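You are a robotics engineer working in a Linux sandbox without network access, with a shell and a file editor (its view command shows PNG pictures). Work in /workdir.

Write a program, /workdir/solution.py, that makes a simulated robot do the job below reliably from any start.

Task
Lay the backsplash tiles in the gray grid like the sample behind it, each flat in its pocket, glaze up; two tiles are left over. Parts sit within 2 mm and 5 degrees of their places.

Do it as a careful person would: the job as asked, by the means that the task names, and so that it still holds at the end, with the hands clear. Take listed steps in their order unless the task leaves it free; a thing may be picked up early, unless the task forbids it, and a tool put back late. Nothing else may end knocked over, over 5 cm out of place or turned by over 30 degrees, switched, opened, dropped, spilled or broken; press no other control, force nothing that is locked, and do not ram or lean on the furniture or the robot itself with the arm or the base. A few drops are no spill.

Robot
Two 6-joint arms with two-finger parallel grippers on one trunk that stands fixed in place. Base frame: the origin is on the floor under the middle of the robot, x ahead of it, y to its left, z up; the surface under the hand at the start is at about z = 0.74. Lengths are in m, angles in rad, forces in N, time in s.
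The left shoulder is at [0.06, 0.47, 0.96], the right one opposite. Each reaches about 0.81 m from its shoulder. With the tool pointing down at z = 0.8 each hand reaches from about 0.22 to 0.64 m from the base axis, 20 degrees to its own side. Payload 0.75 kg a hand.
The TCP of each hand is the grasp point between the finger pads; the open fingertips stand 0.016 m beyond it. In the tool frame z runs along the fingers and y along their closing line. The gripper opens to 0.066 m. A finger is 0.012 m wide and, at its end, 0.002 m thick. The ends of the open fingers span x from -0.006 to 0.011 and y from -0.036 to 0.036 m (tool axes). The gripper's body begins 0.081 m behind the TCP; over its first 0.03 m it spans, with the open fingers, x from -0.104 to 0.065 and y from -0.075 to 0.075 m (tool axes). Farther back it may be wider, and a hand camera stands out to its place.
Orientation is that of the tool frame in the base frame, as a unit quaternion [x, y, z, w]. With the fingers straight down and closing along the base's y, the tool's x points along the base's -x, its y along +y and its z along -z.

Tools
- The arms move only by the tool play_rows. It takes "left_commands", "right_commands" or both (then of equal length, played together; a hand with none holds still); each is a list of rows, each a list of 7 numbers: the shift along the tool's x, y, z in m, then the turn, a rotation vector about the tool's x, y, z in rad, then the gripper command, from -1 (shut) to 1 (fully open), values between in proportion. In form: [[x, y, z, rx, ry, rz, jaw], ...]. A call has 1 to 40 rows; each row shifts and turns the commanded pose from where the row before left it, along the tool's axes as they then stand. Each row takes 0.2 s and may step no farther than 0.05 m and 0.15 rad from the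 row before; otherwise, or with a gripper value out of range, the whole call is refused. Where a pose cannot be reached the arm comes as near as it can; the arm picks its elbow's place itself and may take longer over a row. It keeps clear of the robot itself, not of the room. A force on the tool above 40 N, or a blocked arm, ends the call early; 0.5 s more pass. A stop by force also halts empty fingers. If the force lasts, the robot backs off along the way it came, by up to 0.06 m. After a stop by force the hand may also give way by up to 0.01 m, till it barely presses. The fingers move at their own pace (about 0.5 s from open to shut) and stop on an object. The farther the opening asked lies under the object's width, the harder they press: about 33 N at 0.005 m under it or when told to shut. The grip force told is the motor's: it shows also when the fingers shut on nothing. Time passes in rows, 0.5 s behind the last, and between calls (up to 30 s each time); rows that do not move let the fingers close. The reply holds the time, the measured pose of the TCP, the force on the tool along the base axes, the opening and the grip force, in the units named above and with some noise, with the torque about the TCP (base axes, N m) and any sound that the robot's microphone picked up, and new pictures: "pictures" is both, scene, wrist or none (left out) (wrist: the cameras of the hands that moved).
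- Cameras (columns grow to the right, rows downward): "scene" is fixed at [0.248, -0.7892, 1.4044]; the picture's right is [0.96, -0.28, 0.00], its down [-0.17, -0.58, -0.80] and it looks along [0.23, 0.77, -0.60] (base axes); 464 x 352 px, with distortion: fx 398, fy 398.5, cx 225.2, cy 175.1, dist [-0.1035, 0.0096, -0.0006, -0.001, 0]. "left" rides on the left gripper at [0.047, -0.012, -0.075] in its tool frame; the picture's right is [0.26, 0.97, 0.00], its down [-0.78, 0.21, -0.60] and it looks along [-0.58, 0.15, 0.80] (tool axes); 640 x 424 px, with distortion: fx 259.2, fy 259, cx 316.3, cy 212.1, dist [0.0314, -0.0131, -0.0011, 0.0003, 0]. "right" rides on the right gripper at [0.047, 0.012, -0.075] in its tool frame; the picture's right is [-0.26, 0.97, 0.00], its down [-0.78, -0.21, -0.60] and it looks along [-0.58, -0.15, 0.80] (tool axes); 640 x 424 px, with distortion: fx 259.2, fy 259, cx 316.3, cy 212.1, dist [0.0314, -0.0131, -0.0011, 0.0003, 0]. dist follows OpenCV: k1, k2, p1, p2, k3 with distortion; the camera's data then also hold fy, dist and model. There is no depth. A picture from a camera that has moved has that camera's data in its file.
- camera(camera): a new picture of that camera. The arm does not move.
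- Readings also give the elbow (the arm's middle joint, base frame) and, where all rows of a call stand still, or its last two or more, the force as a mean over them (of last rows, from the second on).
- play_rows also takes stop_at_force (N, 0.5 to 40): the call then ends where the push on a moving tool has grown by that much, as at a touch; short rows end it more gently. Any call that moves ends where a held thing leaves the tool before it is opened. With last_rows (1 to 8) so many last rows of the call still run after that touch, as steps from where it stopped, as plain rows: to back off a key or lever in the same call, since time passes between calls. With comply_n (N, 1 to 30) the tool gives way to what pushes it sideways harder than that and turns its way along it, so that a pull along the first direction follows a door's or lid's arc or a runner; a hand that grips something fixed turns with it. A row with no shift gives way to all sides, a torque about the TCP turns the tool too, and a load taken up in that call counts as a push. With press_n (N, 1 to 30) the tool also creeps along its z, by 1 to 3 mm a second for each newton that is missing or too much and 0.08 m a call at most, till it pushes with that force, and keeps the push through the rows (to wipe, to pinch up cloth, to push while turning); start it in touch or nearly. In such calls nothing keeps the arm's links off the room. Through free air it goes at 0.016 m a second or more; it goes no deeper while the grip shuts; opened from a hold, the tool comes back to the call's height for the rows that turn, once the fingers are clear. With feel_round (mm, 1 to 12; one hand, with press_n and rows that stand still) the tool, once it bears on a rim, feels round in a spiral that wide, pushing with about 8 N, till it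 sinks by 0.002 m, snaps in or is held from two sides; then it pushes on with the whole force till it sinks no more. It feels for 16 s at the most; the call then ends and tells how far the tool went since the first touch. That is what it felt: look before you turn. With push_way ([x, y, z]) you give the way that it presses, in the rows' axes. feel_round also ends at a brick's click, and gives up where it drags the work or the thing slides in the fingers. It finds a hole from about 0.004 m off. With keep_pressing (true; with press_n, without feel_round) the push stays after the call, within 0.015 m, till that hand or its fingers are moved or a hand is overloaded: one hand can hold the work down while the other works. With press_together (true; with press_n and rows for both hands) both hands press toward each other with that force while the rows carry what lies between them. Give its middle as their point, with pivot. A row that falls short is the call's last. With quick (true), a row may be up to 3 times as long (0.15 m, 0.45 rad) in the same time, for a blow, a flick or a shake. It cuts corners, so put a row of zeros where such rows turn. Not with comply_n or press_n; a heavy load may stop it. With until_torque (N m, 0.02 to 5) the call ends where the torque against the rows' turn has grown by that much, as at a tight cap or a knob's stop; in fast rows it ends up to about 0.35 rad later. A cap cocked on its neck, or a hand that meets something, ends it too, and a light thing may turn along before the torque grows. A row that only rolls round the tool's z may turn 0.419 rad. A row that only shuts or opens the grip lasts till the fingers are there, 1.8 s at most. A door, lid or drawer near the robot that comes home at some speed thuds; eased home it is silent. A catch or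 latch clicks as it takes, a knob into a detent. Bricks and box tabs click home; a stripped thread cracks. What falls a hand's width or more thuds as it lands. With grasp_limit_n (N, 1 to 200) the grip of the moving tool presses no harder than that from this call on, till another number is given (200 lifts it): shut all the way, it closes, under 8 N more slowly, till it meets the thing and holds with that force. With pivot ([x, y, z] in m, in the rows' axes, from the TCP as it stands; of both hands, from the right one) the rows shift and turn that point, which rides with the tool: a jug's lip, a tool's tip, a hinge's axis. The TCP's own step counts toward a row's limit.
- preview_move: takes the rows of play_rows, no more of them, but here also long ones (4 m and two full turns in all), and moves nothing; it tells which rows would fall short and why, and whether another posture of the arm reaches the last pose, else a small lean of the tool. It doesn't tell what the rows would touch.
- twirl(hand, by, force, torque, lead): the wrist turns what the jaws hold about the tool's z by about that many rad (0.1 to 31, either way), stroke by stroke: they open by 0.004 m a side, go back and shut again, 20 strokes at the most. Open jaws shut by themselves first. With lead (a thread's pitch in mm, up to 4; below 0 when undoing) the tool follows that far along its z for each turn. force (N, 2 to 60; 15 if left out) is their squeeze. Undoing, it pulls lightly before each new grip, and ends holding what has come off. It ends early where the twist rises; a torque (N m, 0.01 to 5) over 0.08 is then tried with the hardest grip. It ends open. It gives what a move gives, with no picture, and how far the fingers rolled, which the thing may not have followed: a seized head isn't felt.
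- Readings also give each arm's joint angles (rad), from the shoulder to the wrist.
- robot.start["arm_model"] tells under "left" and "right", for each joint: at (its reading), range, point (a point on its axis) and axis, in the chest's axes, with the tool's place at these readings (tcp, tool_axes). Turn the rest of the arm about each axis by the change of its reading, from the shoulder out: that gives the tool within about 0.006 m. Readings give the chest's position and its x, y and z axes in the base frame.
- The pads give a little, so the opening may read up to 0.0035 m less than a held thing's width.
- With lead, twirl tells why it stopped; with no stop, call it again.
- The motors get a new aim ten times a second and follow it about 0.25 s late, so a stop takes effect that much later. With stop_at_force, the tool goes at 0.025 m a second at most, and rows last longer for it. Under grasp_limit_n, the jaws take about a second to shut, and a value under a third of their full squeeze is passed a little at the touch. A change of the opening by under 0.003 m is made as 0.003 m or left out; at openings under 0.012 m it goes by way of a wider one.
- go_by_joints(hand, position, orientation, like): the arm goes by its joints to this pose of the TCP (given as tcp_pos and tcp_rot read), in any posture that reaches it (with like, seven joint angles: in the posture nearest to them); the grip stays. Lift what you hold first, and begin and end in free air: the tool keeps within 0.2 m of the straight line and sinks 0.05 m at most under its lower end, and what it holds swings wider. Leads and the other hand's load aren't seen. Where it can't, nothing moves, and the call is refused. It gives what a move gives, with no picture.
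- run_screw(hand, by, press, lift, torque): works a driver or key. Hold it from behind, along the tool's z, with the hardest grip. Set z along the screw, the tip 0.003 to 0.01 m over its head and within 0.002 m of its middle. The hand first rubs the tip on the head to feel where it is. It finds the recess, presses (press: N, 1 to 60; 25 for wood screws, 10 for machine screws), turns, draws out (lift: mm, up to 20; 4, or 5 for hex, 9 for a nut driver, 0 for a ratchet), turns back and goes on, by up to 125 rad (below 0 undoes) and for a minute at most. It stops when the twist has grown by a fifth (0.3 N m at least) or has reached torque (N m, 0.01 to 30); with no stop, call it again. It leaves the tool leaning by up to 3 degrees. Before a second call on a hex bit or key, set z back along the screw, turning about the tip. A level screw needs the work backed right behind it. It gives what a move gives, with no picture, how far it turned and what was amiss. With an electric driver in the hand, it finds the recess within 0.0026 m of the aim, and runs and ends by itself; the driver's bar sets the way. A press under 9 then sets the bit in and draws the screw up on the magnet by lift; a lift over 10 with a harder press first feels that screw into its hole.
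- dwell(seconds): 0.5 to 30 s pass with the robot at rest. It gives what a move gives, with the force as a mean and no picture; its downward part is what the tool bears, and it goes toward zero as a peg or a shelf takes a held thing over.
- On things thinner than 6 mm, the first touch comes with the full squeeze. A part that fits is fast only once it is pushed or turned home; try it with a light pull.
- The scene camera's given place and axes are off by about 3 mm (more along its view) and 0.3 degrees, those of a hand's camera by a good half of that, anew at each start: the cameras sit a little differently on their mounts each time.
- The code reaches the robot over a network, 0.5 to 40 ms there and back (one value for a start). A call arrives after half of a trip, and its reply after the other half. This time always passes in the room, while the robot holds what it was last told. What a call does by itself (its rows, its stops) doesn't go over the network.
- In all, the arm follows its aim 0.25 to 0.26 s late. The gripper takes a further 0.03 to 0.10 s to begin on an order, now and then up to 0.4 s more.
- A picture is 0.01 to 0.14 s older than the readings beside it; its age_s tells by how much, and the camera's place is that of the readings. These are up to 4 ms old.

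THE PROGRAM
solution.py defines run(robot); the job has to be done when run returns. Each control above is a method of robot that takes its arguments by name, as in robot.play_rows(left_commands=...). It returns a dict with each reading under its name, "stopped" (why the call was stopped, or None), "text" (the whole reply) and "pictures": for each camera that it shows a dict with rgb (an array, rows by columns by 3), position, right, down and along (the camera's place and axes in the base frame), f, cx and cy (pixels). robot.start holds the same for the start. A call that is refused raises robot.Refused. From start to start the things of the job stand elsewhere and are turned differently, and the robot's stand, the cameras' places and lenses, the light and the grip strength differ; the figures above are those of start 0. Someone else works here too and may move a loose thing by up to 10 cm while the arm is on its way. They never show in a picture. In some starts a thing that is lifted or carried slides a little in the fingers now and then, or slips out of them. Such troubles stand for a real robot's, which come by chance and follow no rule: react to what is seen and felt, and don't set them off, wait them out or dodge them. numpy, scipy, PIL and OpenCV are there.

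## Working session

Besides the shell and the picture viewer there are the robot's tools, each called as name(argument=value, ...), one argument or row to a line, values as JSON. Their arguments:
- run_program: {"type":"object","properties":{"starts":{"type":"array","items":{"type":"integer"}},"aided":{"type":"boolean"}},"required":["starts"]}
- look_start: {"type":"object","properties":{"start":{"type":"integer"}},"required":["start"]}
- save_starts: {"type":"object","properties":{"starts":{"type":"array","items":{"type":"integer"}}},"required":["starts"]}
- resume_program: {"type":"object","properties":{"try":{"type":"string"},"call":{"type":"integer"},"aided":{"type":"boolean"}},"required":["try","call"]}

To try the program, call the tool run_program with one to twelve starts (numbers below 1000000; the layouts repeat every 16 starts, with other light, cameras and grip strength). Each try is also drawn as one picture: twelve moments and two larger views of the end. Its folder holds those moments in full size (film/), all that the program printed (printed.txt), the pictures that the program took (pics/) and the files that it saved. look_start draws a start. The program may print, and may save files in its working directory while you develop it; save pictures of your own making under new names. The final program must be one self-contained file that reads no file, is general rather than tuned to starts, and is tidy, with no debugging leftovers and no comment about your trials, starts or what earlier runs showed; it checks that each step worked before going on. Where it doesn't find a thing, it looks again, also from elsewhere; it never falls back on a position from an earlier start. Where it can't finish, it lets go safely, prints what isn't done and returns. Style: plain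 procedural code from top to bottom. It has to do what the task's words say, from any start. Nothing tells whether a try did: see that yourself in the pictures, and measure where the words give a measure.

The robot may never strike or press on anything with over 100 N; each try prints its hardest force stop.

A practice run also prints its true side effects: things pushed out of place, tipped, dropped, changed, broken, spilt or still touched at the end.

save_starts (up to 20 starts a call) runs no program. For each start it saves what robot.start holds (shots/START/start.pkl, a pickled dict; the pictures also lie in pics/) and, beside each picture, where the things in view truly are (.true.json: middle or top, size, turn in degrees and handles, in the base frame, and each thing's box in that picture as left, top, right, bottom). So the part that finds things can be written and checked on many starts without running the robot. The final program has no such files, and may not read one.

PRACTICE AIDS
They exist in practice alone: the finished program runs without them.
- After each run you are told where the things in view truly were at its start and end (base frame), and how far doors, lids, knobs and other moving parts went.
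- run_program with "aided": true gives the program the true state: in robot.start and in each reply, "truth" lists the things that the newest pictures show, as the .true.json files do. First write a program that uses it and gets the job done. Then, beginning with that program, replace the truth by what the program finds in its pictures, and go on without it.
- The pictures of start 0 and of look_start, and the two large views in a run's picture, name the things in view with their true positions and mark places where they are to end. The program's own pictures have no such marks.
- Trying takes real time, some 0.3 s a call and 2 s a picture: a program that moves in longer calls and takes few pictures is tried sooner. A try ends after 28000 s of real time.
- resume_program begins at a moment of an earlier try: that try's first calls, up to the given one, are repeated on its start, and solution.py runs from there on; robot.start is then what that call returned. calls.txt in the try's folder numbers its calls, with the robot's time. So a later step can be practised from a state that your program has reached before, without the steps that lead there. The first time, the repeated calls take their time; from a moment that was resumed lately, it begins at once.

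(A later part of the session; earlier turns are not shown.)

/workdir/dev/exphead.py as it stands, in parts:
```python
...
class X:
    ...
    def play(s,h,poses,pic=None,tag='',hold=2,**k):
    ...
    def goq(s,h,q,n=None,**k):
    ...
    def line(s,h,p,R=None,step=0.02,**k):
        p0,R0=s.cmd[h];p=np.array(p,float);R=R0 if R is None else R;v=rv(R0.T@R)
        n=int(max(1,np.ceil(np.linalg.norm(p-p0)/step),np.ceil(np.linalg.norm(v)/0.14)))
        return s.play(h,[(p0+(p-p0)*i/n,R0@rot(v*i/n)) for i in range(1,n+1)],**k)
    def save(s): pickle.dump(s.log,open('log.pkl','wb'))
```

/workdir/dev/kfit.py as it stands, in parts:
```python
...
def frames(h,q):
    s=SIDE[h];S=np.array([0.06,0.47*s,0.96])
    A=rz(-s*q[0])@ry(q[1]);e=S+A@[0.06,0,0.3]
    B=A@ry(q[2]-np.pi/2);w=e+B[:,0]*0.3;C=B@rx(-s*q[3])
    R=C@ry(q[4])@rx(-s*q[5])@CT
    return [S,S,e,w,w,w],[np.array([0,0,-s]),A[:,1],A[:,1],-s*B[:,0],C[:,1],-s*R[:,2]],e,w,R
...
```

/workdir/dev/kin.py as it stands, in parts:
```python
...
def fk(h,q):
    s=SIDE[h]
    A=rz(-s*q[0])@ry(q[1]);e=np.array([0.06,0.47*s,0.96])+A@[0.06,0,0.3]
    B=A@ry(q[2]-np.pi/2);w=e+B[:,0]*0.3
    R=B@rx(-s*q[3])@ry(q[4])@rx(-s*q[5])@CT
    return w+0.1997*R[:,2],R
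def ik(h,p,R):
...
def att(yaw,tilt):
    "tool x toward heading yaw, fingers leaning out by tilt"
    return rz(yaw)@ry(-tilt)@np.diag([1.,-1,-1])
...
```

View /workdir/start0/pics/000_scene.png

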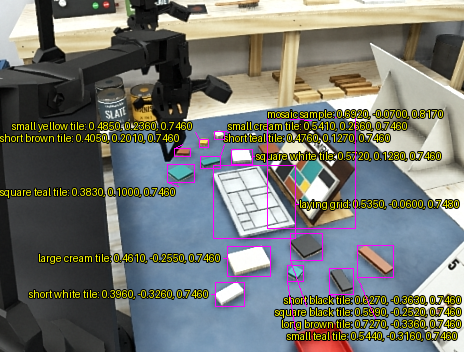

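View /workdir/start0/pics/000_left.png

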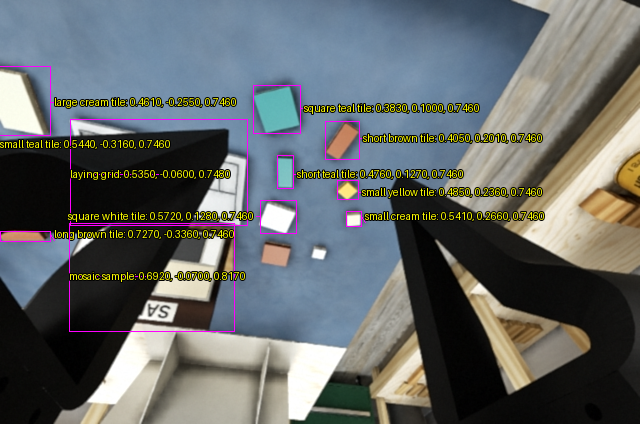

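```bash
cd /workdir/dev; python reach.py; cat e3.py; cat track.py; cat kfit.py; python -c "
import json
for t in json.load(open('../shots/0/pics/000_scene.true.json'))['things']: print(t)"
```

```text
     lacre  shbro  sqtea  shbla  sqwhi  shwhi  sqbla  shtea  smyel  lobro  smtea  smcre
 0 P   99-    27R    15R     7R     0R    13L    23R    10R     0R     0R     0R     0R  [0.535, -0.06] -90.0
   T    0R     0L     0L     0R     9L     0R     0R     0L     0L    99-     0R     0L 
 1 P    6L    17L    29R    16R     4R     0L     0L     8L    12R     5L     0R     0R  [0.499, 0.029] -94.0
   T    0R     0L     0L     0R     0L     0R     0R     0L     0L    99-     0R     6L 
 2 P    0R     1R     7R    21R     9R     0R     0R     0R     0R     0R     0R     0R  [0.471, -0.069] -20.0
   T    0R     0L     0L     0R     0L     0R     0R     0L     0L     0R     0R     0L 
 3 P    4R     0R     0R     0R     0R     1R     0R     0R     0R     0R     0R     0R  [0.443, -0.105] -96.0
   T    0R     0L     0L     0R    37L     0R     3R     3L     0L     0R     0R     0L 
 4 P   99-    30R    19R    13R     1R    99-    25R    13R     5R     3R     0R     0R  [0.585, -0.106] -91.0
   T    0R     0L     0R     0R    41L     0R    19R     7L     0L    37R     0R     0L 
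 5 P    0L     0L     1L    13L     6R     0L     0L     0R     0R     0R     0R     0R  [0.397, -0.012] -12.0
   T    0R     0L     0L     0R     0L     0R     0R     0L     0L     0R     0R     0L 
 6 P   25R     8R     0R     0R     0R     4L    11L     0R     0R     0R     0R     0R  [0.483, -0.06] -107.0
   T    0R     0L     0L     0R     0L     0R     0R     0L     0L     0R     0R     0L 
 7 P   22L    47L    32R    23R    11R     0L    10L    25R    15R    19R     2R     0R  [0.543, -0.007] -82.0
   T    0R     0L     0L     0R     5L     0R     0R     0L     0L     0R     0R     0L 
 8 P   13L    20R    23R    34R    20R     1R     2R     9R    12R     8R     7R    10R  [0.539, -0.054] -37.0
   T    0R     0L     0L     0R     6L     0R     0R     0L     0L    99-     0R     4L 
 9 P   19R     3R     0R     0R     0R     0L     4R     0R     0R     0R     0R     0R  [0.461, -0.065] -99.0
   T    0R     0L     0L     0R     0L     0R     0R     0L     0L     6R     0R     0L 
10 P    6R    22R    38R    99-    99-     0R     0R    13R    26R    10R    27R    38R  [0.522, -0.036] 2.0
   T    0R     0L     0L     0R    15L     0R    11R     0L     0L    99-     0R     0L 
11 P   10L    11R     0R     0R     0R     0L     0L     1R     0R     0R     0R     0R  [0.449, -0.016] -104.0
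   T    0R     0L     0L     0R     0L     0R     0R     0L     0L    99-     0R     0L 
12 P   12L    30L    20R    10R     0R     0L     0L    16R     4R     4R     0R     0R  [0.501, -0.007] -88.0
   T    0R     0L     0L     0R    26L     0R     0R     0L     0L    99-     0R     0L 
13 P    0L     5L    10L     0R     0R     0L     0L     0L     1L     0L     0L     0R  [0.454, 0.038] -112.0
   T    0R     0L     0L    15R     0L     0R     0R     0L     0L    13R     0R     0L 
14 P   38L    99-    47R    35R    21R     8L    20L    36R    24R    42L    11R     6R  [0.578, -0.006] -81.0
   T    0R     0L     0L     0R    17L     0R    13R     0L     0L    99-     0R     0L 
15 P   31L    37L    35R    18R     6R     0L     6L    27L    14R    14R     0R     0R  [0.53, 0.001] -93.0
   T    0R     0L     0L     0R     0L     0R     0R     0L     0L     0R     0R     0L 
def run(robot):
    x=X(robot);h='right'
    g=[t for t in robot.start['truth'] if 'grid' in t['name']][0];G=np.array(g['centre'])
    x.line('left',[0.25,0.38,1.0]);x.line(h,[0.36,-0.12,0.97])
    p=G+[-0.01,-0.02,0.07];q0=ik(h,p,att(0,0.45));x.goq(h,q0)
    def show(t,r):
        q=np.delete(r[h+'_joint angles'],2)
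        print(f'{t:8}',r['clock'],((x.qc(h)-q0)*1000).round().astype(int),((q-q0)*1000).round().astype(int),((r[h+'_tcp_pos']-p)*1000).round(1),r[h+'_wrist_force'],r[h+'_torque'])
    for i in range(14): show('dwell',robot.dwell(seconds=0.5))
    for i in range(4): show('dwell5',robot.dwell(seconds=5))
    for i in range(12): show('zero1',x.play(h,[],hold=1))
    for i in range(6): show('zero8',x.play(h,[],hold=8))
    for i in range(6): show('dwell',robot.dwell(seconds=0.5))
    for i in range(8):
        x.jaw[h]=[.6,1][i%2];show('jaw',x.play(h,[],hold=1))
    for i in range(6): show('left',x.line('left',[0.25,0.38+.01*(i%2),1.0]))
    r=robot.camera(camera='right');print(r.keys(),r['text'])
    for i in range(8):
        x.line(h,p+[0,0,.02]);show('down',x.line(h,p,step=.002))
    for i in range(8):
        x.line(h,p+[0,0,.02]);show('downf',x.line(h,p,step=.02))
    for i in range(8):
        x.line(h,p+[0,0,.02])
        show('dither',x.play(h,[fk(h,q0+np.array([.012,.02,.02,.02,.02,.02])*(1-k/10)*(-1)**k) for k in range(11) for _ in range(2)]))
    x.save()
from lib import *
from vis import *
import sys,time
def mount_of(r,h): 
    return inv(pose(Ro.from_quat(r[h+'_tcp_rot']).as_matrix(),r[h+'_tcp_pos']))@campose(r['pictures'][h])
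def locate(v,T):
    best=None
    for T0 in search_grid(v,T):
        d={};f=fit_grid(v,T0,(10,8,6,6,4,4,3,2,2,2,2),d)
        if f and(best is None or f[2]>best[0][2]):best=(f,d)
    return best
if __name__=='__main__':
  for run in sys.argv[1:]:
    L=pickle.load(open(f'../runs/{run}/log.pkl','rb'));out=[];ims=[];last=None
    g=[t for e in L for t in e['r'].get('truth',[]) if 'grid' in t['name']][0]
    G=pose(rz(np.radians(g['yaw'])),[*g['centre'][:2],.752])
    for e in L:
        h,r=e['h'],e['r'];rec=dict(h=h,cmd=e['cmd'],tag=e['tag'],r={k:a for k,a in r.items() if k not in('pictures','truth')},G=G)
        out.append(rec)
        if not r['pictures']:continue
        p=r['pictures'][h];M=mount_of(r,h);v=view(p,M,r[h+'_grip_width'],6);C=campose(p);t0=time.time()
        b=locate(v,inv(C)@G)
        if b is None:print(h,e['tag'],'none');continue
        (T,fr,n,H),d=b;Ct=G@inv(T);E=Ct@inv(M);E0=C@inv(M)
        print(h,e['tag'],round(fr,2),n,((E[:3,3]-E0[:3,3])*1000).round(1),np.degrees(rv(E[:3,:3]@E0[:3,:3].T)).round(2),np.median(abs(d['res'])).round(2),round(time.time()-t0,1))
        rec.update(C=C,M=M,Ct=Ct,fr=fr,n=n,H=H,d=d)
        if e['tag']=='rand':ims.append(draw(v,d))
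    pickle.dump(out,open(f'tr_{run}.pkl','wb'))
    cv2.imwrite('m.png',cv2.resize(sheet(ims[::5],3),None,fx=.5,fy=.5,interpolation=cv2.INTER_AREA))
from lib import *
from vis import *
import sys
def frames(h,q):
    s=SIDE[h];S=np.array([0.06,0.47*s,0.96])
    A=rz(-s*q[0])@ry(q[1]);e=S+A@[0.06,0,0.3]
    B=A@ry(q[2]-np.pi/2);w=e+B[:,0]*0.3;C=B@rx(-s*q[3])
    R=C@ry(q[4])@rx(-s*q[5])@CT
    return [S,S,e,w,w,w],[np.array([0,0,-s]),A[:,1],A[:,1],-s*B[:,0],C[:,1],-s*R[:,2]],e,w,R
def grav(h,q):
    pts,ax,e,w,R=frames(h,q);S=pts[0]
    ms=[((S+e)/2,0.8,1),((e+w)/2,0.75,2),(w+0.075*R[:,2]-0.005*R[:,0],0.7,5)]
    return np.array([sum(ax[j]@np.cross(c-pts[j],[0,0,-9.81*m]) for c,m,k in ms if j<=k) for j in range(6)])
if __name__=='__main__':
 for run in sys.argv[1:]:
  L=pickle.load(open(f'tr_{run}.pkl','rb'))
  for h in SIDE:
    E=[e for e in L if e['h']==h and 'd' in e and e['tag']=='rand' and e['n']>100]
    Q=[np.delete(np.array(e['r'][h+'_joint angles']),2) for e in E];Gv=[grav(h,q) for q in Q]
    for mode in range(4):
        def f(x):
            r=[]
            for e,q,g in zip(E,Q,Gv):
                dq=x[:6]+(x[6:12]*g if mode>=1 else 0)+(x[18:24]*(q-np.mean(Q,0)) if mode==2 else 0)
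                p0,R0=fk(h,q);p,R=fk(h,q+dq);D=pose(R,p)@inv(pose(R0,p0))
                Cp=D@e['C']@twist(x[12:18]*(1 if mode==3 else np.array([1,1,1,0,0,0])))
                if mode==3: Cp=twist(x[18:24])@Cp
                Tp=Cp@inv(e['M']);Tt=e['Ct']@inv(e['M'])
                r.append(np.r_[(Tp[:3,3]-Tt[:3,3])*1000,np.degrees(rv(Tp[:3,:3]@Tt[:3,:3].T))*2])
            return np.r_[np.ravel(r),x[12:15]/.003,x*1e-1]
        o=least_squares(f,np.zeros(24),loss='soft_l1');r=o.fun[:6*len(E)].reshape(-1,6)/[1,1,1,2,2,2]
        print(run,h,mode,len(E),'rms',np.sqrt((r**2).mean(0)).round(2),'off',np.degrees(o.x[:6]).round(2),'k',np.degrees(o.x[6:12]).round(2),(o.x[12:15]*1000).round(1),np.degrees(o.x[15:18]).round(2),o.x[18:].round(3))
{'name': 'laying grid', 'centre': [0.535, -0.06, 0.748], 'size': [0.248, 0.136, 0.016], 'yaw': -90.0, 'tilt': 0, 'foot_top_z': [0.74, 0.756], 'box': [213, 165, 295, 238]}
{'name': 'large cream tile', 'centre': [0.461, -0.255, 0.746], 'size': [0.081, 0.053, 0.012], 'yaw': 2.0, 'tilt': 0, 'foot_top_z': [0.74, 0.752], 'box': [227, 246, 270, 276]}
{'name': 'short brown tile', 'centre': [0.405, 0.201, 0.746], 'size': [0.053, 0.025, 0.012], 'yaw': -18.0, 'tilt': 0, 'foot_top_z': [0.74, 0.752], 'box': [174, 148, 190, 156]}
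{'name': 'square teal tile', 'centre': [0.383, 0.1, 0.746], 'size': [0.053, 0.053, 0.012], 'yaw': -63.0, 'tilt': 0, 'foot_top_z': [0.74, 0.752], 'box': [167, 164, 194, 182]}
{'name': 'short black tile', 'centre': [0.627, -0.363, 0.746], 'size': [0.053, 0.025, 0.012], 'yaw': -90.0, 'tilt': 0, 'foot_top_z': [0.74, 0.752], 'box': [329, 268, 353, 294]}
{'name': 'square white tile', 'centre': [0.572, 0.128, 0.746], 'size': [0.053, 0.053, 0.012], 'yaw': -100.0, 'tilt': 0, 'foot_top_z': [0.74, 0.752], 'box': [231, 149, 252, 164]}
{'name': 'short white tile', 'centre': [0.396, -0.326, 0.746], 'size': [0.053, 0.025, 0.012], 'yaw': 19.0, 'tilt': 0, 'foot_top_z': [0.74, 0.752], 'box': [215, 282, 244, 306]}
{'name': 'square black tile', 'centre': [0.599, -0.252, 0.746], 'size': [0.053, 0.053, 0.012], 'yaw': -78.0, 'tilt': 0, 'foot_top_z': [0.74, 0.752], 'box': [290, 233, 322, 260]}
{'name': 'short teal tile', 'centre': [0.476, 0.127, 0.746], 'size': [0.053, 0.025, 0.012], 'yaw': 11.0, 'tilt': 0, 'foot_top_z': [0.74, 0.752], 'box': [200, 156, 220, 168]}
{'name': 'small yellow tile', 'centre': [0.485, 0.236, 0.746], 'size': [0.025, 0.025, 0.012], 'yaw': -119.0, 'tilt': 0, 'foot_top_z': [0.74, 0.752], 'box': [199, 139, 208, 147]}
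{'name': 'long brown tile', 'centre': [0.727, -0.336, 0.746], 'size': [0.081, 0.025, 0.012], 'yaw': -74.0, 'tilt': 0, 'foot_top_z': [0.74, 0.752], 'box': [357, 245, 393, 277]}
{'name': 'small teal tile', 'centre': [0.544, -0.316, 0.746], 'size': [0.025, 0.025, 0.012], 'yaw': -55.0, 'tilt': 0, 'foot_top_z': [0.74, 0.752], 'box': [287, 265, 303, 281]}
{'name': 'small cream tile', 'centre': [0.541, 0.266, 0.746], 'size': [0.025, 0.025, 0.012], 'yaw': -72.0, 'tilt': 0, 'foot_top_z': [0.74, 0.752], 'box': [214, 131, 224, 139]}
{'name': 'mosaic sample', 'centre': [0.692, -0.07, 0.817], 'size': [0.248, 0.127, 0.154], 'yaw': -87.0, 'tilt': 0, 'foot_top_z': [0.74, 0.894], 'box': [267, 117, 355, 228]}
```

```bash
cd /workdir; cut -c1-170 runs/005_start12/printed.txt | head -90; python - <<'E'
import pickle
s=pickle.load(open('shots/12/start.pkl','rb'))
print(s.keys()); print(s['text'][:1500])
E
```

```text
dwell    11.9 [0 0 0 0 0 0] [-6 -5  0  7 10  2] [ 1.1 -3.2  2.3] [-6.0, -8.5, 0.7] [0.13, 0.0, -0.01]
dwell    12.9 [0 0 0 0 0 0] [-4 -5  0  7 10  2] [ 1.1 -3.   2.4] [-6.0, -8.2, 1.1] [0.09, -0.01, -0.05]
dwell    14.0 [0 0 0 0 0 0] [-4 -5 -2  7 10  2] [ 0.9 -2.7  2.4] [-5.0, -7.8, -0.8] [0.09, 0.01, -0.06]
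dwell    15.0 [0 0 0 0 0 0] [-4 -5 -2  7 10  2] [ 0.9 -2.6  2.5] [-5.1, -6.2, 0.1] [0.07, 0.0, -0.06]
dwell    16.0 [0 0 0 0 0 0] [-4 -3 -4  7 10  2] [ 0.9 -2.4  2.5] [-5.0, -6.2, 1.0] [0.09, 0.05, -0.06]
dwell    17.0 [0 0 0 0 0 0] [-4 -3 -4  7 10  2] [ 0.9 -2.3  2.5] [-4.7, -5.7, 1.3] [0.08, 0.0, -0.08]
dwell    18.1 [0 0 0 0 0 0] [-4 -3 -4  7 10  2] [ 0.9 -2.2  2.6] [-4.5, -5.6, 1.1] [0.1, 0.03, 0.02]
dwell    19.1 [0 0 0 0 0 0] [-4 -3 -4  7 10  2] [ 0.9 -2.2  2.4] [-4.2, -6.4, 0.9] [0.09, 0.01, -0.08]
dwell    20.1 [0 0 0 0 0 0] [-4 -3 -6  7 10  2] [ 0.9 -2.   2.4] [-3.8, -5.5, 1.7] [0.07, 0.05, -0.04]
dwell    21.1 [0 0 0 0 0 0] [-4 -3 -6  7 10  2] [ 0.9 -1.9  2.4] [-3.4, -4.8, -0.2] [0.05, 0.02, -0.07]
dwell    22.2 [0 0 0 0 0 0] [-4 -3 -6  7 10  2] [ 0.9 -1.8  2.4] [-3.6, -5.9, 0.8] [0.05, 0.04, -0.06]
dwell    23.2 [0 0 0 0 0 0] [-4 -1 -6  7 10  2] [ 0.9 -1.7  2.4] [-3.5, -3.7, 1.1] [0.05, 0.0, -0.05]
dwell    24.2 [0 0 0 0 0 0] [-4 -1 -6  7 10  2] [ 0.9 -1.7  2.4] [-2.3, -4.4, 0.0] [0.08, 0.03, -0.04]
dwell    25.2 [0 0 0 0 0 0] [-4 -1 -7  7 10  2] [ 0.7 -1.4  2.7] [-3.0, -2.9, 1.1] [0.09, -0.01, -0.02]
dwell5   30.8 [0 0 0 0 0 0] [-2 -1 -7  7 10  2] [ 0.6 -1.   2.5] [-3.2, -3.4, 0.3] [0.05, 0.03, -0.04]
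dwell5   36.3 [0 0 0 0 0 0] [-2  1 -9  5 10  2] [ 0.6 -1.   2.4] [-2.6, -2.7, 1.0] [0.02, 0.02, -0.04]
dwell5   41.8 [0 0 0 0 0 0] [-2  1 -9  5 10  0] [ 0.4 -0.8  2.2] [-2.1, -2.2, 0.7] [0.0, -0.01, -0.03]
dwell5   47.3 [0 0 0 0 0 0] [ -1   2 -11   5  10   0] [ 0.3 -0.7  1.9] [-1.0, -1.4, 0.8] [0.03, 0.04, -0.05]
zero1    48.0 [0 0 0 0 0 0] [ -1   2 -11   5  10   0] [ 0.3 -0.7  1.9] [-1.4, -1.7, 0.1] [0.03, -0.01, -0.01]
zero1    48.8 [0 0 0 0 0 0] [ -1   2 -11   5  10   0] [ 0.3 -0.7  1.9] [-0.1, -1.7, 0.7] [0.0, 0.03, -0.06]
zero1    49.5 [0 0 0 0 0 0] [ -1   2 -11   5  10   0] [ 0.5 -0.5  1.7] [-1.4, -1.4, 0.1] [0.01, 0.02, -0.08]
zero1    50.2 [0 0 0 0 0 0] [ -1   2 -11   5  10   0] [ 0.4 -0.5  1.7] [-1.5, -1.6, 0.6] [0.03, 0.02, -0.02]
zero1    51.0 [0 0 0 0 0 0] [ -1   2 -11   5  10   0] [ 0.4 -0.5  1.7] [-1.0, -1.5, 1.2] [0.04, -0.02, -0.03]
zero1    51.7 [0 0 0 0 0 0] [ -1   2 -11   5  10   0] [ 0.4 -0.5  1.6] [-0.7, -2.0, 1.2] [0.03, 0.03, 0.0]
zero1    52.4 [0 0 0 0 0 0] [ -1   2 -11   5  10   0] [ 0.4 -0.5  1.6] [0.8, 1.7, 0.7] [-0.06, 0.09, -0.01]
zero1    53.1 [0 0 0 0 0 0] [ -1   2 -11   5  10   0] [ 0.4 -0.5  1.5] [1.1, 1.4, 0.5] [-0.05, 0.04, -0.07]
zero1    53.9 [0 0 0 0 0 0] [-1  2 -9  5 10  0] [ 0.4 -0.5  1.4] [0.1, 0.6, 0.4] [-0.01, 0.07, -0.07]
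zero1    54.6 [0 0 0 0 0 0] [-1  2 -9  5 10  0] [ 0.3 -0.5  1.4] [1.0, 0.0, -0.2] [-0.03, 0.07, -0.07]
zero1    55.3 [0 0 0 0 0 0] [-1  2 -9  5 10  0] [ 0.3 -0.6  1.3] [1.4, 0.7, 0.3] [-0.07, 0.05, -0.07]
zero1    56.0 [0 0 0 0 0 0] [-1  2 -9  5 10  0] [ 0.3 -0.6  1.2] [-0.3, 0.1, -0.1] [-0.05, 0.04, -0.06]
zero8    58.1 [0 0 0 0 0 0] [-1  2 -9  5 10  0] [ 0.1 -0.6  1.1] [1.0, 0.8, 0.1] [-0.03, 0.05, -0.03]
zero8    60.3 [0 0 0 0 0 0] [-1  2 -9  5 10  0] [ 0.  -0.6  0.9] [0.5, 1.3, 0.5] [-0.03, 0.02, 0.01]
zero8    62.4 [0 0 0 0 0 0] [-1  2 -9  5 10  0] [ 0.  -0.7  0.8] [0.5, -0.7, 0.7] [-0.01, 0.02, -0.06]
zero8    64.5 [0 0 0 0 0 0] [-1  2 -9  5 10  0] [-0.1 -0.7  0.7] [0.6, 1.3, 0.2] [0.0, 0.01, -0.02]
zero8    66.6 [0 0 0 0 0 0] [-1  2 -9  5 10  0] [-0.1 -0.7  0.6] [1.0, 0.3, 0.0] [-0.02, 0.06, -0.03]
zero8    68.8 [0 0 0 0 0 0] [-1  2 -7  5 10  0] [-0.2 -0.8  0.3] [0.4, 0.2, 0.0] [0.0, 0.03, -0.01]
dwell    69.8 [0 0 0 0 0 0] [-1  2 -7  5 10  0] [-0.2 -0.8  0.3] [0.9, 0.1, -0.4] [0.0, 0.06, -0.07]
dwell    70.8 [0 0 0 0 0 0] [-1  2 -7  5 10  0] [-0.3 -0.8  0.2] [-0.1, -0.2, 0.3] [-0.02, 0.06, -0.06]
dwell    71.8 [0 0 0 0 0 0] [-1  2 -7  5 10  0] [-0.3 -0.8  0.2] [0.1, 0.1, 0.1] [0.0, 0.01, -0.04]
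dwell    72.8 [0 0 0 0 0 0] [-1  2 -7  5 10  0] [-0.3 -0.8  0.1] [0.6, 0.0, 0.3] [-0.04, 0.01, -0.05]
dwell    73.9 [0 0 0 0 0 0] [-1  2 -7  5 10  0] [-0.3 -0.8  0.1] [-0.1, 0.0, -0.1] [0.03, 0.05, 0.0]
dwell    74.9 [0 0 0 0 0 0] [-1  2 -7  5 10  0] [-0.3 -0.8  0.1] [0.2, 0.2, 0.8] [0.01, 0.02, -0.02]
jaw      75.8 [0 0 0 0 0 0] [-1  2  3  2  5  0] [-1.2 -2.8 -3.1] [-3.4, -3.8, -0.2] [0.04, -0.05, -0.01]
jaw      76.7 [0 0 0 0 0 0] [-1  2  3  2  6  0] [-1.1 -2.9 -3. ] [-3.4, -4.6, -0.5] [0.09, 0.01, 0.04]
jaw      77.7 [0 0 0 0 0 0] [-1  2  1  0  6  0] [-0.9 -2.9 -2.8] [-2.7, -4.2, 0.4] [0.04, 0.04, 0.03]
jaw      78.6 [0 0 0 0 0 0] [-1  4  1 -2  6  2] [-0.7 -2.6 -2.7] [-0.6, -1.3, -0.5] [-0.01, 0.05, 0.01]
jaw      79.5 [0 0 0 0 0 0] [-1  4 -7  2  6  2] [ 0.4 -0.2  0.3] [1.9, 3.4, 0.0] [0.0, 0.11, -0.08]
jaw      80.4 [0 0 0 0 0 0] [-1  2 -7  2 10  2] [ 0.1 -1.1  0.1] [-2.7, -3.3, -0.7] [0.04, -0.01, 0.06]
jaw      81.4 [0 0 0 0 0 0] [-1  4 -7  4  3  0] [0.3 0.1 0.1] [0.7, 2.0, 0.1] [0.07, -0.05, 0.02]
jaw      82.3 [0 0 0 0 0 0] [-1  4 -7  4  5  0] [ 0.2 -0.1 -0. ] [1.2, 1.6, -0.4] [0.03, 0.0, 0.04]
left     83.4 [0 0 0 0 0 0] [-1  4 -7  4  5  0] [ 0.1 -0.2 -0.1] [0.4, 1.4, -0.2] [0.03, 0.0, -0.01]
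left     84.5 [0 0 0 0 0 0] [-1  4 -7  4  5  0] [ 0.1 -0.2 -0.2] [1.6, 1.0, -0.7] [0.03, -0.02, 0.05]
left     85.7 [0 0 0 0 0 0] [-1  4 -6  4  5  0] [ 0.  -0.3 -0.2] [1.2, 1.5, 0.5] [0.04, -0.03, 0.01]
left     86.8 [0 0 0 0 0 0] [-1  4 -6  4  5  0] [ 0.  -0.3 -0.3] [1.9, 2.1, 0.2] [0.03, -0.04, 0.02]
left     87.9 [0 0 0 0 0 0] [-1  4 -6  4  5  0] [-0.1 -0.4 -0.4] [0.2, 0.7, -0.5] [0.05, -0.03, 0.03]
left     89.0 [0 0 0 0 0 0] [-1  4 -6  4  5  0] [-0.1 -0.5 -0.3] [0.8, 0.8, 0.4] [0.03, 0.03, 0.02]
dict_keys(['stopped', 'text', 'taken', 'truth', 'pictures']) taken
down     93.5 [0 0 0 0 0 0] [ -1   1 -16   5  12  -4] [0.7 1.1 4. ] [0.4, 0.3, 0.6] [-0.04, 0.07, 0.02]
down     98.0 [0 0 0 0 0 0] [ -1  -1 -11   5   8  -2] [0.6 0.8 4.2] [1.7, 2.3, 1.8] [-0.08, 0.11, -0.01]
down     102.4 [0 0 0 0 0 0] [ -1  -3 -14   5  10  -2] [0.7 1.5 5.8] [-1.1, 0.0, 1.8] [-0.04, 0.08, 0.04]
down     106.9 [0 0 0 0 0 0] [  1  -3 -13   5  10   0] [0.4 1.2 5.7] [2.4, 1.9, 1.9] [-0.05, 0.09, 0.02]
down     111.3 [0 0 0 0 0 0] [  1  -5 -13   5  12  -2] [0.4 1.3 6.7] [0.1, 0.0, 0.5] [-0.03, 0.11, 0.01]
down     115.8 [0 0 0 0 0 0] [ 1 -8 -6  4  8  2] [0.  0.8 6.1] [1.2, 0.1, 2.1] [-0.05, 0.09, 0.02]
down     120.2 [0 0 0 0 0 0] [ 1 -8 -2  4  8  2] [-0.9  0.1  4.8] [2.6, 2.7, 0.8] [-0.04, 0.07, 0.0]
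down     124.7 [0 0 0 0 0 0] [  1 -15   1   4   6   3] [-0.8  0.8  8.1] [1.5, 1.4, 1.3] [-0.03, 0.07, 0.0]
downf    127.3 [0 0 0 0 0 0] [  3 -13   3   4   6   2] [-1.2  0.2  6.9] [0.0, -0.2, 1.3] [-0.07, 0.06, 0.0]
downf    130.0 [0 0 0 0 0 0] [  3 -13   0   4   8   2] [-1.2  0.6  7.9] [2.8, 1.7, 1.7] [-0.07, 0.09, -0.02]
downf    132.6 [0 0 0 0 0 0] [  3 -13   0   4  10   3] [-1.2  0.7  7.7] [-0.6, -0.5, 2.0] [-0.06, 0.11, 0.02]
downf    135.3 [0 0 0 0 0 0] [  3 -13   0   4   6   3] [-1.2  1.1  7.4] [2.6, 2.4, 2.1] [-0.03, 0.09, 0.0]
downf    137.9 [0 0 0 0 0 0] [  3 -13   0   5  13   2] [-2.1  0.3  7.4] [0.1, -2.0, 1.1] [-0.04, 0.06, 0.05]
downf    140.6 [0 0 0 0 0 0] [ 3 -6 -9  7 17 -2] [-1.7  1.1  6.7] [-2.2, -3.8, 1.4] [-0.06, 0.09, 0.0]
downf    143.2 [0 0 0 0 0 0] [  3 -10  -9   5  13  -2] [-0.9  2.1  8.6] [0.2, -0.9, 2.3] [-0.06, 0.1, 0.01]
downf    145.9 [0 0 0 0 0 0] [  3 -12  -7   4  10   2] [-0.9  2.2  9.1] [0.8, 1.6, 1.7] [-0.03, 0.09, 0.04]
dither   152.5 [0 0 0 0 0 0] [ 6  2  5  0 10  7] [-4.4 -0.8 -3.2] [-3.4, -3.1, -0.3] [0.02, 0.05, -0.08]
dither   159.2 [0 0 0 0 0 0] [3 1 5 2 1 5] [-2.2 -0.7 -2.2] [1.8, 2.3, -0.5] [-0.05, 0.1, 0.02]
dither   165.8 [0 0 0 0 0 0] [5 1 0 2 3 2] [-3.   1.1 -0.3] [2.7, 2.9, 0.8] [-0.08, 0.09, 0.01]
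dither   172.5 [0 0 0 0 0 0] [ 5  7  3 -2  8  5] [-3.6 -1.7 -5.7] [-4.0, -4.4, -1.3] [0.07, 0.01, -0.01]
dither   179.1 [0 0 0 0 0 0] [ 5  2 -2 -2  1  7] [-1.8  0.6 -1.2] [3.5, 3.6, -0.4] [0.05, 0.02, 0.0]
dither   185.8 [0 0 0 0 0 0] [ 6  4 14 -2 -6  7] [-4.3 -0.7 -6.6] [4.2, 5.3, -1.9] [0.03, -0.01, 0.04]
dither   192.4 [0 0 0 0 0 0] [5 2 0 0 6 3] [-2.8  0.4 -0.8] [0.8, 1.9, 0.2] [-0.03, 0.08, -0.01]
dither   199.1 [0 0 0 0 0 0] [ 5  2  5 -2  1  3] [-3.4 -0.2 -3.1] [-0.7, -0.4, -0.4] [-0.01, 0.05, 0.01]
dict_keys(['stopped', 'text', 'clock', 'left_tcp_pos', 'left_tcp_rot', 'left_wrist_force', 'left_torque', 'left_grip_width', 'left_gripper_force', 'left_joint angles', 'left_elbow', 'right_tcp_pos', 'right_tcp_rot', 'right_wrist_force', 'right_torque', 'right_grip_width', 'right_gripper_force', 'right_joint angles', 'right_elbow', 'chest position', 'chest axes', 'pictures', 'arm_model'])
clock: 0.0
left_tcp_pos: [0.374, 0.1852, 0.9868]
left_tcp_rot: [0.003, 1.0, 0.008, -0.008]
left_wrist_force: [-0.8, -0.2, 0.0]
left_torque: [-0.04, -0.03, 0.02]
left_grip_width: 0.0659
left_gripper_force: 0.0
left_joint angles: [0.737, 0.253, 0.0, 1.484, 0.0, 1.429, 0.731]
left_elbow: [0.1579, 0.381, 1.236]
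right_tcp_pos: [0.3388, -0.0952, 1.0313]
right_tcp_rot: [-0.003, 1.0, -0.009, -0.008]
right_wrist_force: [-0.1, 0.0, -0.3]
right_torque: [0.01, -0.01, 0.05]
right_grip_width: 0.0659
right_gripper_force: 0.0
right_joint angles: [0.93, 0.403, 0.0, 1.107, 0.003, 1.656, 0.925]
right_elbow: [0.163, -0.332, 1.2129]
chest position: [0.0002, -0.0001, 0.96]
chest axes: [[1.0, 0.0, 0.0], [0.0, 1.0, 0.0], [0.0, 0.0, 1.0]]
```

```bash
cd /workdir/dev; cat > an1.py <<'E'
from kfit import *
def Jac(h,q):
    pts,ax,e,w,R=frames(h,q);p=fk(h,q)[0]
    return np.array([np.r_[np.cross(a,p-c),a] for a,c in zip(ax,pts)]).T
if __name__=='__main__':
  L=pickle.load(open(f'../runs/{sys.argv[1]}/log.pkl','rb'))
  for e in L[int(sys.argv[2]):int(sys.argv[3])]:
    h,r=e['h'],e['r']
    if h!='right':continue
    q=np.delete(r[h+'_joint angles'],2);qc=ik(h,*e['cmd']);qc+=np.round((q-qc)/2/np.pi)*2*np.pi
    qs=ik(h,np.array(r[h+'_tcp_pos']),Ro.from_quat(r[h+'_tcp_rot']).as_matrix())
    w=np.r_[r.get(h+'_mean force',r[h+'_wrist_force']),r[h+'_torque']]
    print(f"{r['clock']:6.1f} {e['cmd'][0][2]:.3f}",((q-qc)*1000).round().astype(int),((qs-qc)*1000).round().astype(int),((r[h+'_tcp_pos']-e['cmd'][0])*1000).round(1),(Jac(h,q).T@w).round(2))
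E
python an1.py 005_start12 0 100
```

```text
   5.1 0.970 [ 4 14 -8  2  4  4] [ 3 13 -5  1  1  5] [-0.5  2.  -4.4] [ 0.13 -0.17 -2.13  0.17 -1.54  0.08]
  10.9 0.818 [-6 -5  0  7 10  2] [-6 -5  0  9 11  1] [ 1.1 -3.4  2.2] [-1.09  0.67  2.31  0.17  1.85  0.11]
  48.0 0.818 [ -1   2 -11   5  10   0] [-2 -2 -5  5  9  1] [ 0.3 -0.7  1.9] [-0.2  -0.05  0.34  0.01  0.33  0.02]
  48.8 0.818 [ -1   2 -11   5  10   0] [-2 -2 -5  5  9  1] [ 0.3 -0.7  1.9] [-0.5   0.01  0.38 -0.03  0.41  0.05]
  49.5 0.818 [ -1   2 -11   5  10   0] [-2  0 -7  6  9  1] [ 0.5 -0.5  1.7] [-0.28 -0.14  0.29  0.02  0.36  0.08]
  50.2 0.818 [ -1   2 -11   5  10   0] [-2  0 -7  6  9  1] [ 0.4 -0.5  1.7] [-0.23 -0.2   0.21  0.01  0.29  0.03]
  51.0 0.818 [ -1   2 -11   5  10   0] [-2  0 -7  6  9  1] [ 0.4 -0.5  1.7] [-0.08 -0.2   0.2   0.03  0.27  0.04]
  51.7 0.818 [ -1   2 -11   5  10   0] [-2  0 -6  6  9  1] [ 0.4 -0.5  1.6] [-0.28 -0.12  0.27 -0.    0.31  0.01]
  52.4 0.818 [ -1   2 -11   5  10   0] [-2  0 -6  6  9  1] [ 0.4 -0.5  1.6] [ 0.18 -0.39 -0.34  0.01 -0.1  -0.02]
  53.1 0.818 [ -1   2 -11   5  10   0] [-2  0 -6  6  9  1] [ 0.4 -0.5  1.5] [ 0.2  -0.29 -0.37  0.02 -0.17  0.04]
  53.9 0.818 [-1  2 -9  5 10  0] [-1  1 -9  5 12  1] [ 0.4 -0.5  1.4] [-0.02 -0.43 -0.44  0.   -0.17  0.06]
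  54.6 0.818 [-1  2 -9  5 10  0] [-1  1 -9  5 11  1] [ 0.3 -0.5  1.4] [ 0.28 -0.44 -0.56  0.05 -0.29  0.05]
  55.3 0.818 [-1  2 -9  5 10  0] [-1  1 -8  4 11  1] [ 0.3 -0.6  1.3] [ 0.07 -0.54 -0.49 -0.04 -0.15  0.03]
  56.0 0.818 [-1  2 -9  5 10  0] [-1  1 -8  4 11  2] [ 0.3 -0.6  1.2] [ 0.03 -0.32 -0.39 -0.03 -0.17  0.03]
  58.1 0.818 [-1  2 -9  5 10  0] [-1  1 -7  4 10  2] [ 0.1 -0.6  1.1] [ 0.1  -0.43 -0.4  -0.01 -0.15  0.01]
  60.3 0.818 [-1  2 -9  5 10  0] [-1  1 -6  4 10  3] [-0.  -0.6  0.9] [ 0.14 -0.21 -0.26 -0.02 -0.14 -0.02]
  62.4 0.818 [-1  2 -9  5 10  0] [-2  1 -8  7 11  0] [-0.  -0.7  0.8] [-0.07 -0.24 -0.22 -0.01 -0.06  0.05]
  64.5 0.818 [-1  2 -9  5 10  0] [-1  1 -7  7 11  1] [-0.1 -0.7  0.7] [-0.01 -0.17 -0.15 -0.01 -0.05  0.02]
  66.6 0.818 [-1  2 -9  5 10  0] [-1  1 -7  7 11  1] [-0.1 -0.7  0.6] [-0.1  -0.15 -0.13 -0.   -0.02  0.02]
  68.8 0.818 [-1  2 -7  5 10  0] [-1  3 -8  5 13  1] [-0.2 -0.8  0.3] [ 0.09 -0.17 -0.14  0.02 -0.06  0.01]
  75.8 0.818 [-1  2  3  2  5  0] [-2  0  8  3  3  0] [-1.2 -2.8 -3.1] [-0.15 -0.07 -0.22 -0.07 -0.18  0.03]
  76.7 0.818 [-1  2  3  2  6  0] [-2  0  8  3  3 -1] [-1.1 -2.9 -3. ] [-0.35  0.8   1.46  0.17  0.95  0.  ]
  77.7 0.818 [-1  2  1  0  6  0] [-1  1  6  0  5  1] [-0.9 -2.9 -2.8] [-0.43  0.74  1.41  0.13  0.96 -0.01]
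  78.6 0.818 [-1  4  1 -2  6  2] [-1  2  5 -3  5  3] [-0.7 -2.6 -2.7] [-0.12  0.27  0.58  0.07  0.43 -0.01]
  79.5 0.818 [-1  4 -7  2  6  2] [-1  3 -8  2  8  2] [ 0.4 -0.2  0.3] [-0.45  0.49  1.04  0.15  0.81  0.07]
  80.4 0.818 [-1  2 -7  2 10  2] [-1  1 -5  3  9  1] [ 0.1 -1.1  0.1] [-0.05  0.09  0.19  0.    0.1  -0.04]
  81.4 0.818 [-1  4 -7  4  3  0] [-2  2 -5  6  3 -2] [0.3 0.1 0.1] [ 0.13 -0.56 -0.77 -0.08 -0.51  0.01]
  82.3 0.818 [-1  4 -7  4  5  0] [-1  2 -6  5  6 -1] [ 0.2 -0.1 -0. ] [ 0.12 -0.22 -0.55 -0.04 -0.44 -0.02]
  90.4 0.838 [-1 29 -1  1  6  4] [-1 28  0  3  8  3] [ -2.9  -4.3 -17.3] [ 0.07  1.92  1.1   0.16  0.13 -0.02]
  93.5 0.818 [ -1   1 -16   5  12  -4] [ -1   0 -15   7  13  -5] [0.7 1.1 4. ] [-0.04 -0.57 -0.26 -0.06  0.04 -0.04]
  94.8 0.838 [-1 25 -1  0  4  6] [-1 25  2  1  4  6] [ -2.2  -4.  -15.8] [-0.16  1.36  0.32  0.03 -0.32  0.  ]
  98.0 0.818 [ -1  -1 -11   5   8  -2] [-1 -5 -6  6  5  0] [0.6 0.8 4.2] [ 0.15 -1.23 -1.33 -0.15 -0.62 -0.03]
  99.3 0.838 [-1 25  4 -2  2 10] [ 0 23  7 -1  3 12] [ -3.1  -4.5 -16.6] [-0.01  1.37  0.26  0.06 -0.41  0.01]
 102.4 0.818 [ -1  -3 -14   5  10  -2] [  0  -4 -12   7  11  -2] [0.7 1.5 5.8] [-0.03 -0.95 -0.32 -0.08  0.14 -0.05]
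 103.8 0.838 [ 1 25  1  0  6  8] [ 0 23  2  0  7  8] [ -2.9  -4.  -15.2] [-0.3   1.84  1.34  0.14  0.41  0.01]
 106.9 0.818 [  1  -3 -13   5  10   0] [  0  -4 -12   5  13   1] [0.4 1.2 5.7] [ 0.06 -1.06 -1.05 -0.14 -0.47 -0.04]
 108.2 0.838 [ 1 23  2  1  9  6] [ 0 21  4  3 10  5] [ -3.5  -4.8 -15. ] [-0.05  1.78  1.07  0.19  0.15  0.03]
 111.3 0.818 [  1  -5 -13   5  12  -2] [  0  -7 -10   7  11  -2] [0.4 1.3 6.7] [-0.11 -0.98 -0.7  -0.1  -0.18 -0.02]
 112.6 0.838 [ 1 20  2  0  7  6] [ 1 19  5  0  9 10] [ -3.4  -4.2 -13.8] [ 0.12  1.46  0.31  0.09 -0.39  0.01]
 115.8 0.818 [ 1 -8 -6  4  8  2] [ 0 -8 -6  5 11 -1] [0.  0.8 6.1] [-0.05 -1.04 -0.71 -0.13 -0.15 -0.04]
 117.1 0.838 [ 1 20  8  0  6  8] [ 0 19  9  1  6  8] [ -3.8  -4.6 -14.7] [0.12 1.87 1.36 0.26 0.38 0.05]
 120.2 0.818 [ 1 -8 -2  4  8  2] [ 1 -9  0  5  9  1] [-0.9  0.1  4.8] [ 0.12 -0.95 -1.15 -0.13 -0.61 -0.02]
 121.5 0.838 [ 1 13 15 -2  2 13] [ 1 12 15 -1  1 12] [ -4.   -4.3 -12.6] [ 0.48  0.89 -0.43  0.11 -0.85  0.03]
 124.7 0.818 [  1 -15   1   4   6   3] [  1 -15   1   4   8   2] [-0.8  0.8  8.1] [-0.04 -1.48 -1.29 -0.2  -0.5  -0.01]
 126.0 0.838 [ 1 13 18 -4  0 15] [ 1 11 22 -1 -1 14] [ -4.8  -5.2 -13.8] [-0.12  1.49  0.66  0.17 -0.07  0.08]
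 127.3 0.818 [  3 -13   3   4   6   2] [  1 -14   4   4   8   2] [-1.2  0.2  6.9] [-0.29 -0.59  0.04 -0.1   0.36 -0.03]
 128.7 0.838 [ 3 15 16  0  6 11] [ 2 13 18 -1  6 11] [ -5.1  -5.3 -13.9] [0.02 1.87 1.09 0.19 0.15 0.04]
 130.0 0.818 [  3 -13   0   4   8   2] [  2 -14   0   5  11   1] [-1.2  0.6  7.9] [ 0.01 -0.91 -0.76 -0.1  -0.24 -0.01]
 131.3 0.838 [ 3 13 15 -2  6 11] [ 2 12 17 -2  5 14] [ -5.   -4.8 -13.2] [-0.24  1.66  1.2   0.18  0.35  0.04]
 132.6 0.818 [  3 -13   0   4  10   3] [  2 -13  -1   5  12   3] [-1.2  0.7  7.7] [-0.22 -0.92 -0.33 -0.11  0.16 -0.04]
 133.9 0.838 [ 3 15  8  0  9 10] [ 2 12 12  1  7  9] [ -4.4  -4.2 -12. ] [-0.07  1.85  1.32  0.18  0.37  0.02]
 135.3 0.818 [  3 -13   0   4   6   3] [  2 -13   0   6   9   1] [-1.2  1.1  7.4] [ 0.07 -1.14 -1.14 -0.13 -0.51 -0.01]
 136.6 0.838 [ 3 15 15 -2  4 13] [ 3 13 18 -2  3 15] [ -5.1  -4.7 -14. ] [0.1  2.11 1.32 0.27 0.25 0.01]
 137.9 0.818 [  3 -13   0   5  13   2] [  3 -15   3   5  13   2] [-2.1  0.3  7.4] [-0.1  -0.48  0.24 -0.03  0.44 -0.06]
 139.2 0.838 [ 3 15  8  0 11  8] [ 2 13 10  2 11  7] [ -4.8  -4.3 -11.7] [-0.12  1.91  1.38  0.18  0.44  0.04]
 140.6 0.818 [ 3 -6 -9  7 17 -2] [ 3 -9 -6  5 17 -1] [-1.7  1.1  6.7] [-0.39 -0.    0.98  0.03  0.96 -0.03]
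 141.9 0.838 [ 3 15  6  0  7 10] [ 3 13  7  1  8  8] [ -4.1  -3.1 -10.9] [ 0.46  1.   -0.48  0.1  -0.93  0.04]
 143.2 0.818 [  3 -10  -9   5  13  -2] [  3 -10 -10   7  15  -1] [-0.9  2.1  8.6] [-0.13 -1.01 -0.49 -0.11  0.04 -0.03]
 144.6 0.838 [ 3 15  6  0  7 10] [ 2 13  8  2  6  8] [ -4.1  -2.9 -10.9] [ 0.14  0.88 -0.16  0.04 -0.56  0.04]
 145.9 0.818 [  3 -12  -7   4  10   2] [  3 -13  -6   6  12   0] [-0.9  2.2  9.1] [ 0.1  -1.3  -0.95 -0.12 -0.29 -0.05]
 147.2 0.838 [ 3 15  8  0  9 10] [ 3 13 12  1  7 10] [ -4.8  -3.8 -12.2] [0.05 1.59 1.01 0.17 0.18 0.  ]
 152.5 0.818 [ 6  2  5  0 10  7] [5 1 6 3 9 5] [-4.4 -0.8 -3.2] [-0.28  1.16  1.66  0.27  1.04  0.08]
 153.8 0.838 [ 6 23  4 -4  7  8] [ 5 22  6 -2  8  7] [ -5.2  -2.8 -15.2] [-0.32  1.8   1.03  0.12  0.14  0.07]
 159.2 0.818 [3 1 5 2 1 5] [ 1 -1  7  3  0  5] [-2.2 -0.7 -2.2] [ 0.13 -0.05 -0.41  0.   -0.32 -0.04]
 160.5 0.838 [ 3 16 16 -2 -3 15] [ 2 15 18 -2 -3 16] [ -4.4  -4.1 -14.9] [0.2  1.88 1.06 0.29 0.09 0.07]
 165.8 0.818 [5 1 0 2 3 2] [ 5 -1  2  2  4  1] [-3.   1.1 -0.3] [ 0.2  -0.49 -0.77 -0.07 -0.45 -0.04]
 167.2 0.838 [ 5 16 11 -4  2  8] [ 4 15 15 -2  0  6] [ -5.3  -3.  -14. ] [-0.02  1.79  0.96  0.13  0.05 -0.01]
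 172.5 0.818 [ 5  7  3 -2  8  5] [4 7 4 0 9 6] [-3.6 -1.7 -5.7] [-0.26  0.96  0.88  0.14  0.37  0.04]
 173.8 0.838 [ 5 18 16 -7  0 13] [ 3 17 18 -6 -1 12] [ -4.8  -4.6 -16.1] [-0.14  1.77  0.93  0.14  0.04  0.03]
 179.1 0.818 [ 5  2 -2 -2  1  7] [3 2 0 0 3 7] [-1.8  0.6 -1.2] [ 0.34 -0.96 -1.67 -0.11 -1.13  0.02]
 180.5 0.838 [ 5 18 13 -6 -1 15] [ 3 17 15 -5 -1 16] [ -4.4  -3.6 -14.7] [ 0.14  1.61  0.51  0.16 -0.27  0.06]
 185.8 0.818 [ 6  4 14 -2 -6  7] [ 5  2 17 -2 -8  9] [-4.3 -0.7 -6.6] [ 0.43  0.19 -0.77  0.01 -0.83 -0.02]
 187.1 0.838 [ 6 15 23 -4 -7 13] [ 6 14 27 -5 -8 14] [ -6.5  -3.6 -16.6] [-0.11  2.18  1.24  0.21  0.15  0.02]
 192.4 0.818 [5 2 0 0 6 3] [5 1 0 0 9 5] [-2.8  0.4 -0.8] [ 0.21 -0.37 -0.61  0.   -0.38 -0.  ]
 193.8 0.838 [ 5 23  9 -6  4 11] [ 5 21 12 -4  4 12] [ -5.4  -3.9 -16.8] [0.03 1.81 0.98 0.2  0.06 0.03]
 199.1 0.818 [ 5  2  5 -2  1  3] [ 5  1  8 -3  2  3] [-3.4 -0.2 -3.1] [-0.05  0.81  1.23  0.19  0.77 -0.01]
```

```bash
cd /workdir; cat > dev/e4.py <<'E'
def run(robot):
    x=X(robot);h='right'
    x.line('left',[0.25,0.38,1.0]);x.line(h,[0.36,-0.12,0.97])
    p=np.array([0.47,-0.05,0.83]);R=att(0,0.45);q0=ik(h,p,R);x.goq(h,q0)
    def gbj(p,R,tag):
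        r=robot.go_by_joints(hand=h,position=[*map(float,p)],orientation=[*map(float,Ro.from_matrix(R).as_quat())])
        x.cmd[h]=(p,R);x.r=r;x.log.append(dict(h=h,cmd=x.cmd[h],r=r,tag=tag));return r
    print(robot.preview_move(right_commands=[[0,0,0.001,0,0,0,1]])['text'])
    for i in range(6): r=gbj(p,R,'same')
    print(r['text'][:400])
    for i in range(10):
        x.jaw[h]=[.6,1][i%2];x.play(h,[],hold=1,tag='jaw')
    for ax in range(3):
        for k in [*range(1,16),*range(14,-16,-1),*range(-14,1)]: gbj(p+np.eye(3)[ax]*k*.001,R,f'g{ax}')
    for ax in range(3):
        for k in [*range(1,16),*range(14,-16,-1),*range(-14,1)]: x.play(h,[(p+np.eye(3)[ax]*k*.001,R)],hold=0,tag=f'r{ax}')
    x.save()
E
cat dev/kin.py dev/exphead.py dev/e4.py > solution.py
```

```text
(no output)
```

run_program(
  starts=[12],
)

```text
start 12: the program ran to its end; ended at 285 s after 380 calls; force stops 0; side effects: none; picture: runs/006_start12/film.png
truly, at the start (base frame, m): laying grid middle [0.501, -0.007, 0.748], turned -88.0 degrees; large cream tile middle [0.488, -0.191, 0.746], turned 1.0 degrees; short brown tile middle [0.51, 0.186, 0.746], turned 27.0 degrees; square teal tile middle [0.424, 0.184, 0.746], turned -64.0 degrees; short black tile middle [0.566, -0.314, 0.746], turned -110.0 degrees; square white tile middle [0.631, 0.108, 0.746], turned -112.0 degrees; short white tile middle [0.418, -0.326, 0.746], turned 12.0 degrees; square black tile middle [0.575, -0.203, 0.746], turned -81.0 degrees; short teal tile middle [0.559, 0.255, 0.746], turned 155.0 degrees; small yellow tile middle [0.435, 0.25, 0.746], turned -82.0 degrees; long brown tile middle [0.652, -0.319, 0.746], turned -80.0 degrees; small teal tile middle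 [0.458, -0.265, 0.746], turned 179.0 degrees; small cream tile middle [0.612, 0.328, 0.746], turned -165.0 degrees; small white tile middle [0.64, 0.275, 0.746], turned -90.0 degrees; square brown tile middle [0.665, 0.19, 0.746], turned -90.0 degrees
truly, at the end (base frame, m): laying grid middle [0.501, -0.007, 0.748], turned -88.0 degrees; large cream tile middle [0.488, -0.191, 0.746], turned 1.0 degrees; short brown tile middle [0.51, 0.186, 0.746], turned 27.0 degrees; square teal tile middle [0.424, 0.184, 0.746], turned -64.0 degrees; short black tile middle [0.566, -0.314, 0.746], turned -110.0 degrees; square white tile middle [0.631, 0.108, 0.746], turned -112.0 degrees; short white tile middle [0.418, -0.326, 0.746], turned 12.0 degrees; square black tile middle [0.575, -0.203, 0.746], turned -81.0 degrees; short teal tile middle [0.559, 0.255, 0.746], turned 155.0 degrees; small yellow tile middle [0.435, 0.25, 0.746], turned -82.0 degrees; long brown tile middle [0.652, -0.319, 0.746], turned -80.0 degrees; small cream tile middle [0.612, 0.328, 0.746], turned -165.0 degrees; mosaic sample middle [0.748, -0.115, 0.817], turned -104.0 degrees; square brown tile middle [0.665, 0.19, 0.746], turned -90.0 degrees; small white tile middle [0.64, 0.275, 0.746], turned -90.0 degrees; scrap tray middle [0.52, -0.46, 0.751], turned -90.0 degrees
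every row is in reach
clock: 15.2
left_tcp_pos: [0.2501, 0.3791, 0.9998]
left_tcp_rot: [0.002, 1.0, 0.002, -0.006]
left_wrist_force: [1.1, -2.0, 0.0]
left_torque: [0.03, -0.01, 0.05]
left_grip_width: 0.0659
left_gripper_force: 0.0
left_joint angles: [0.447, -0.466, 0.0, 2.222, 0.0, 1.4, 0.442]
left_elbow: [-0.0141, 0.5051, 1.2552]
right_tcp_pos: [0.4692, -0.0543, 0.8224]
right_tcp_rot: [0.976, -0.002, 0.217, 0.005]
rig
```

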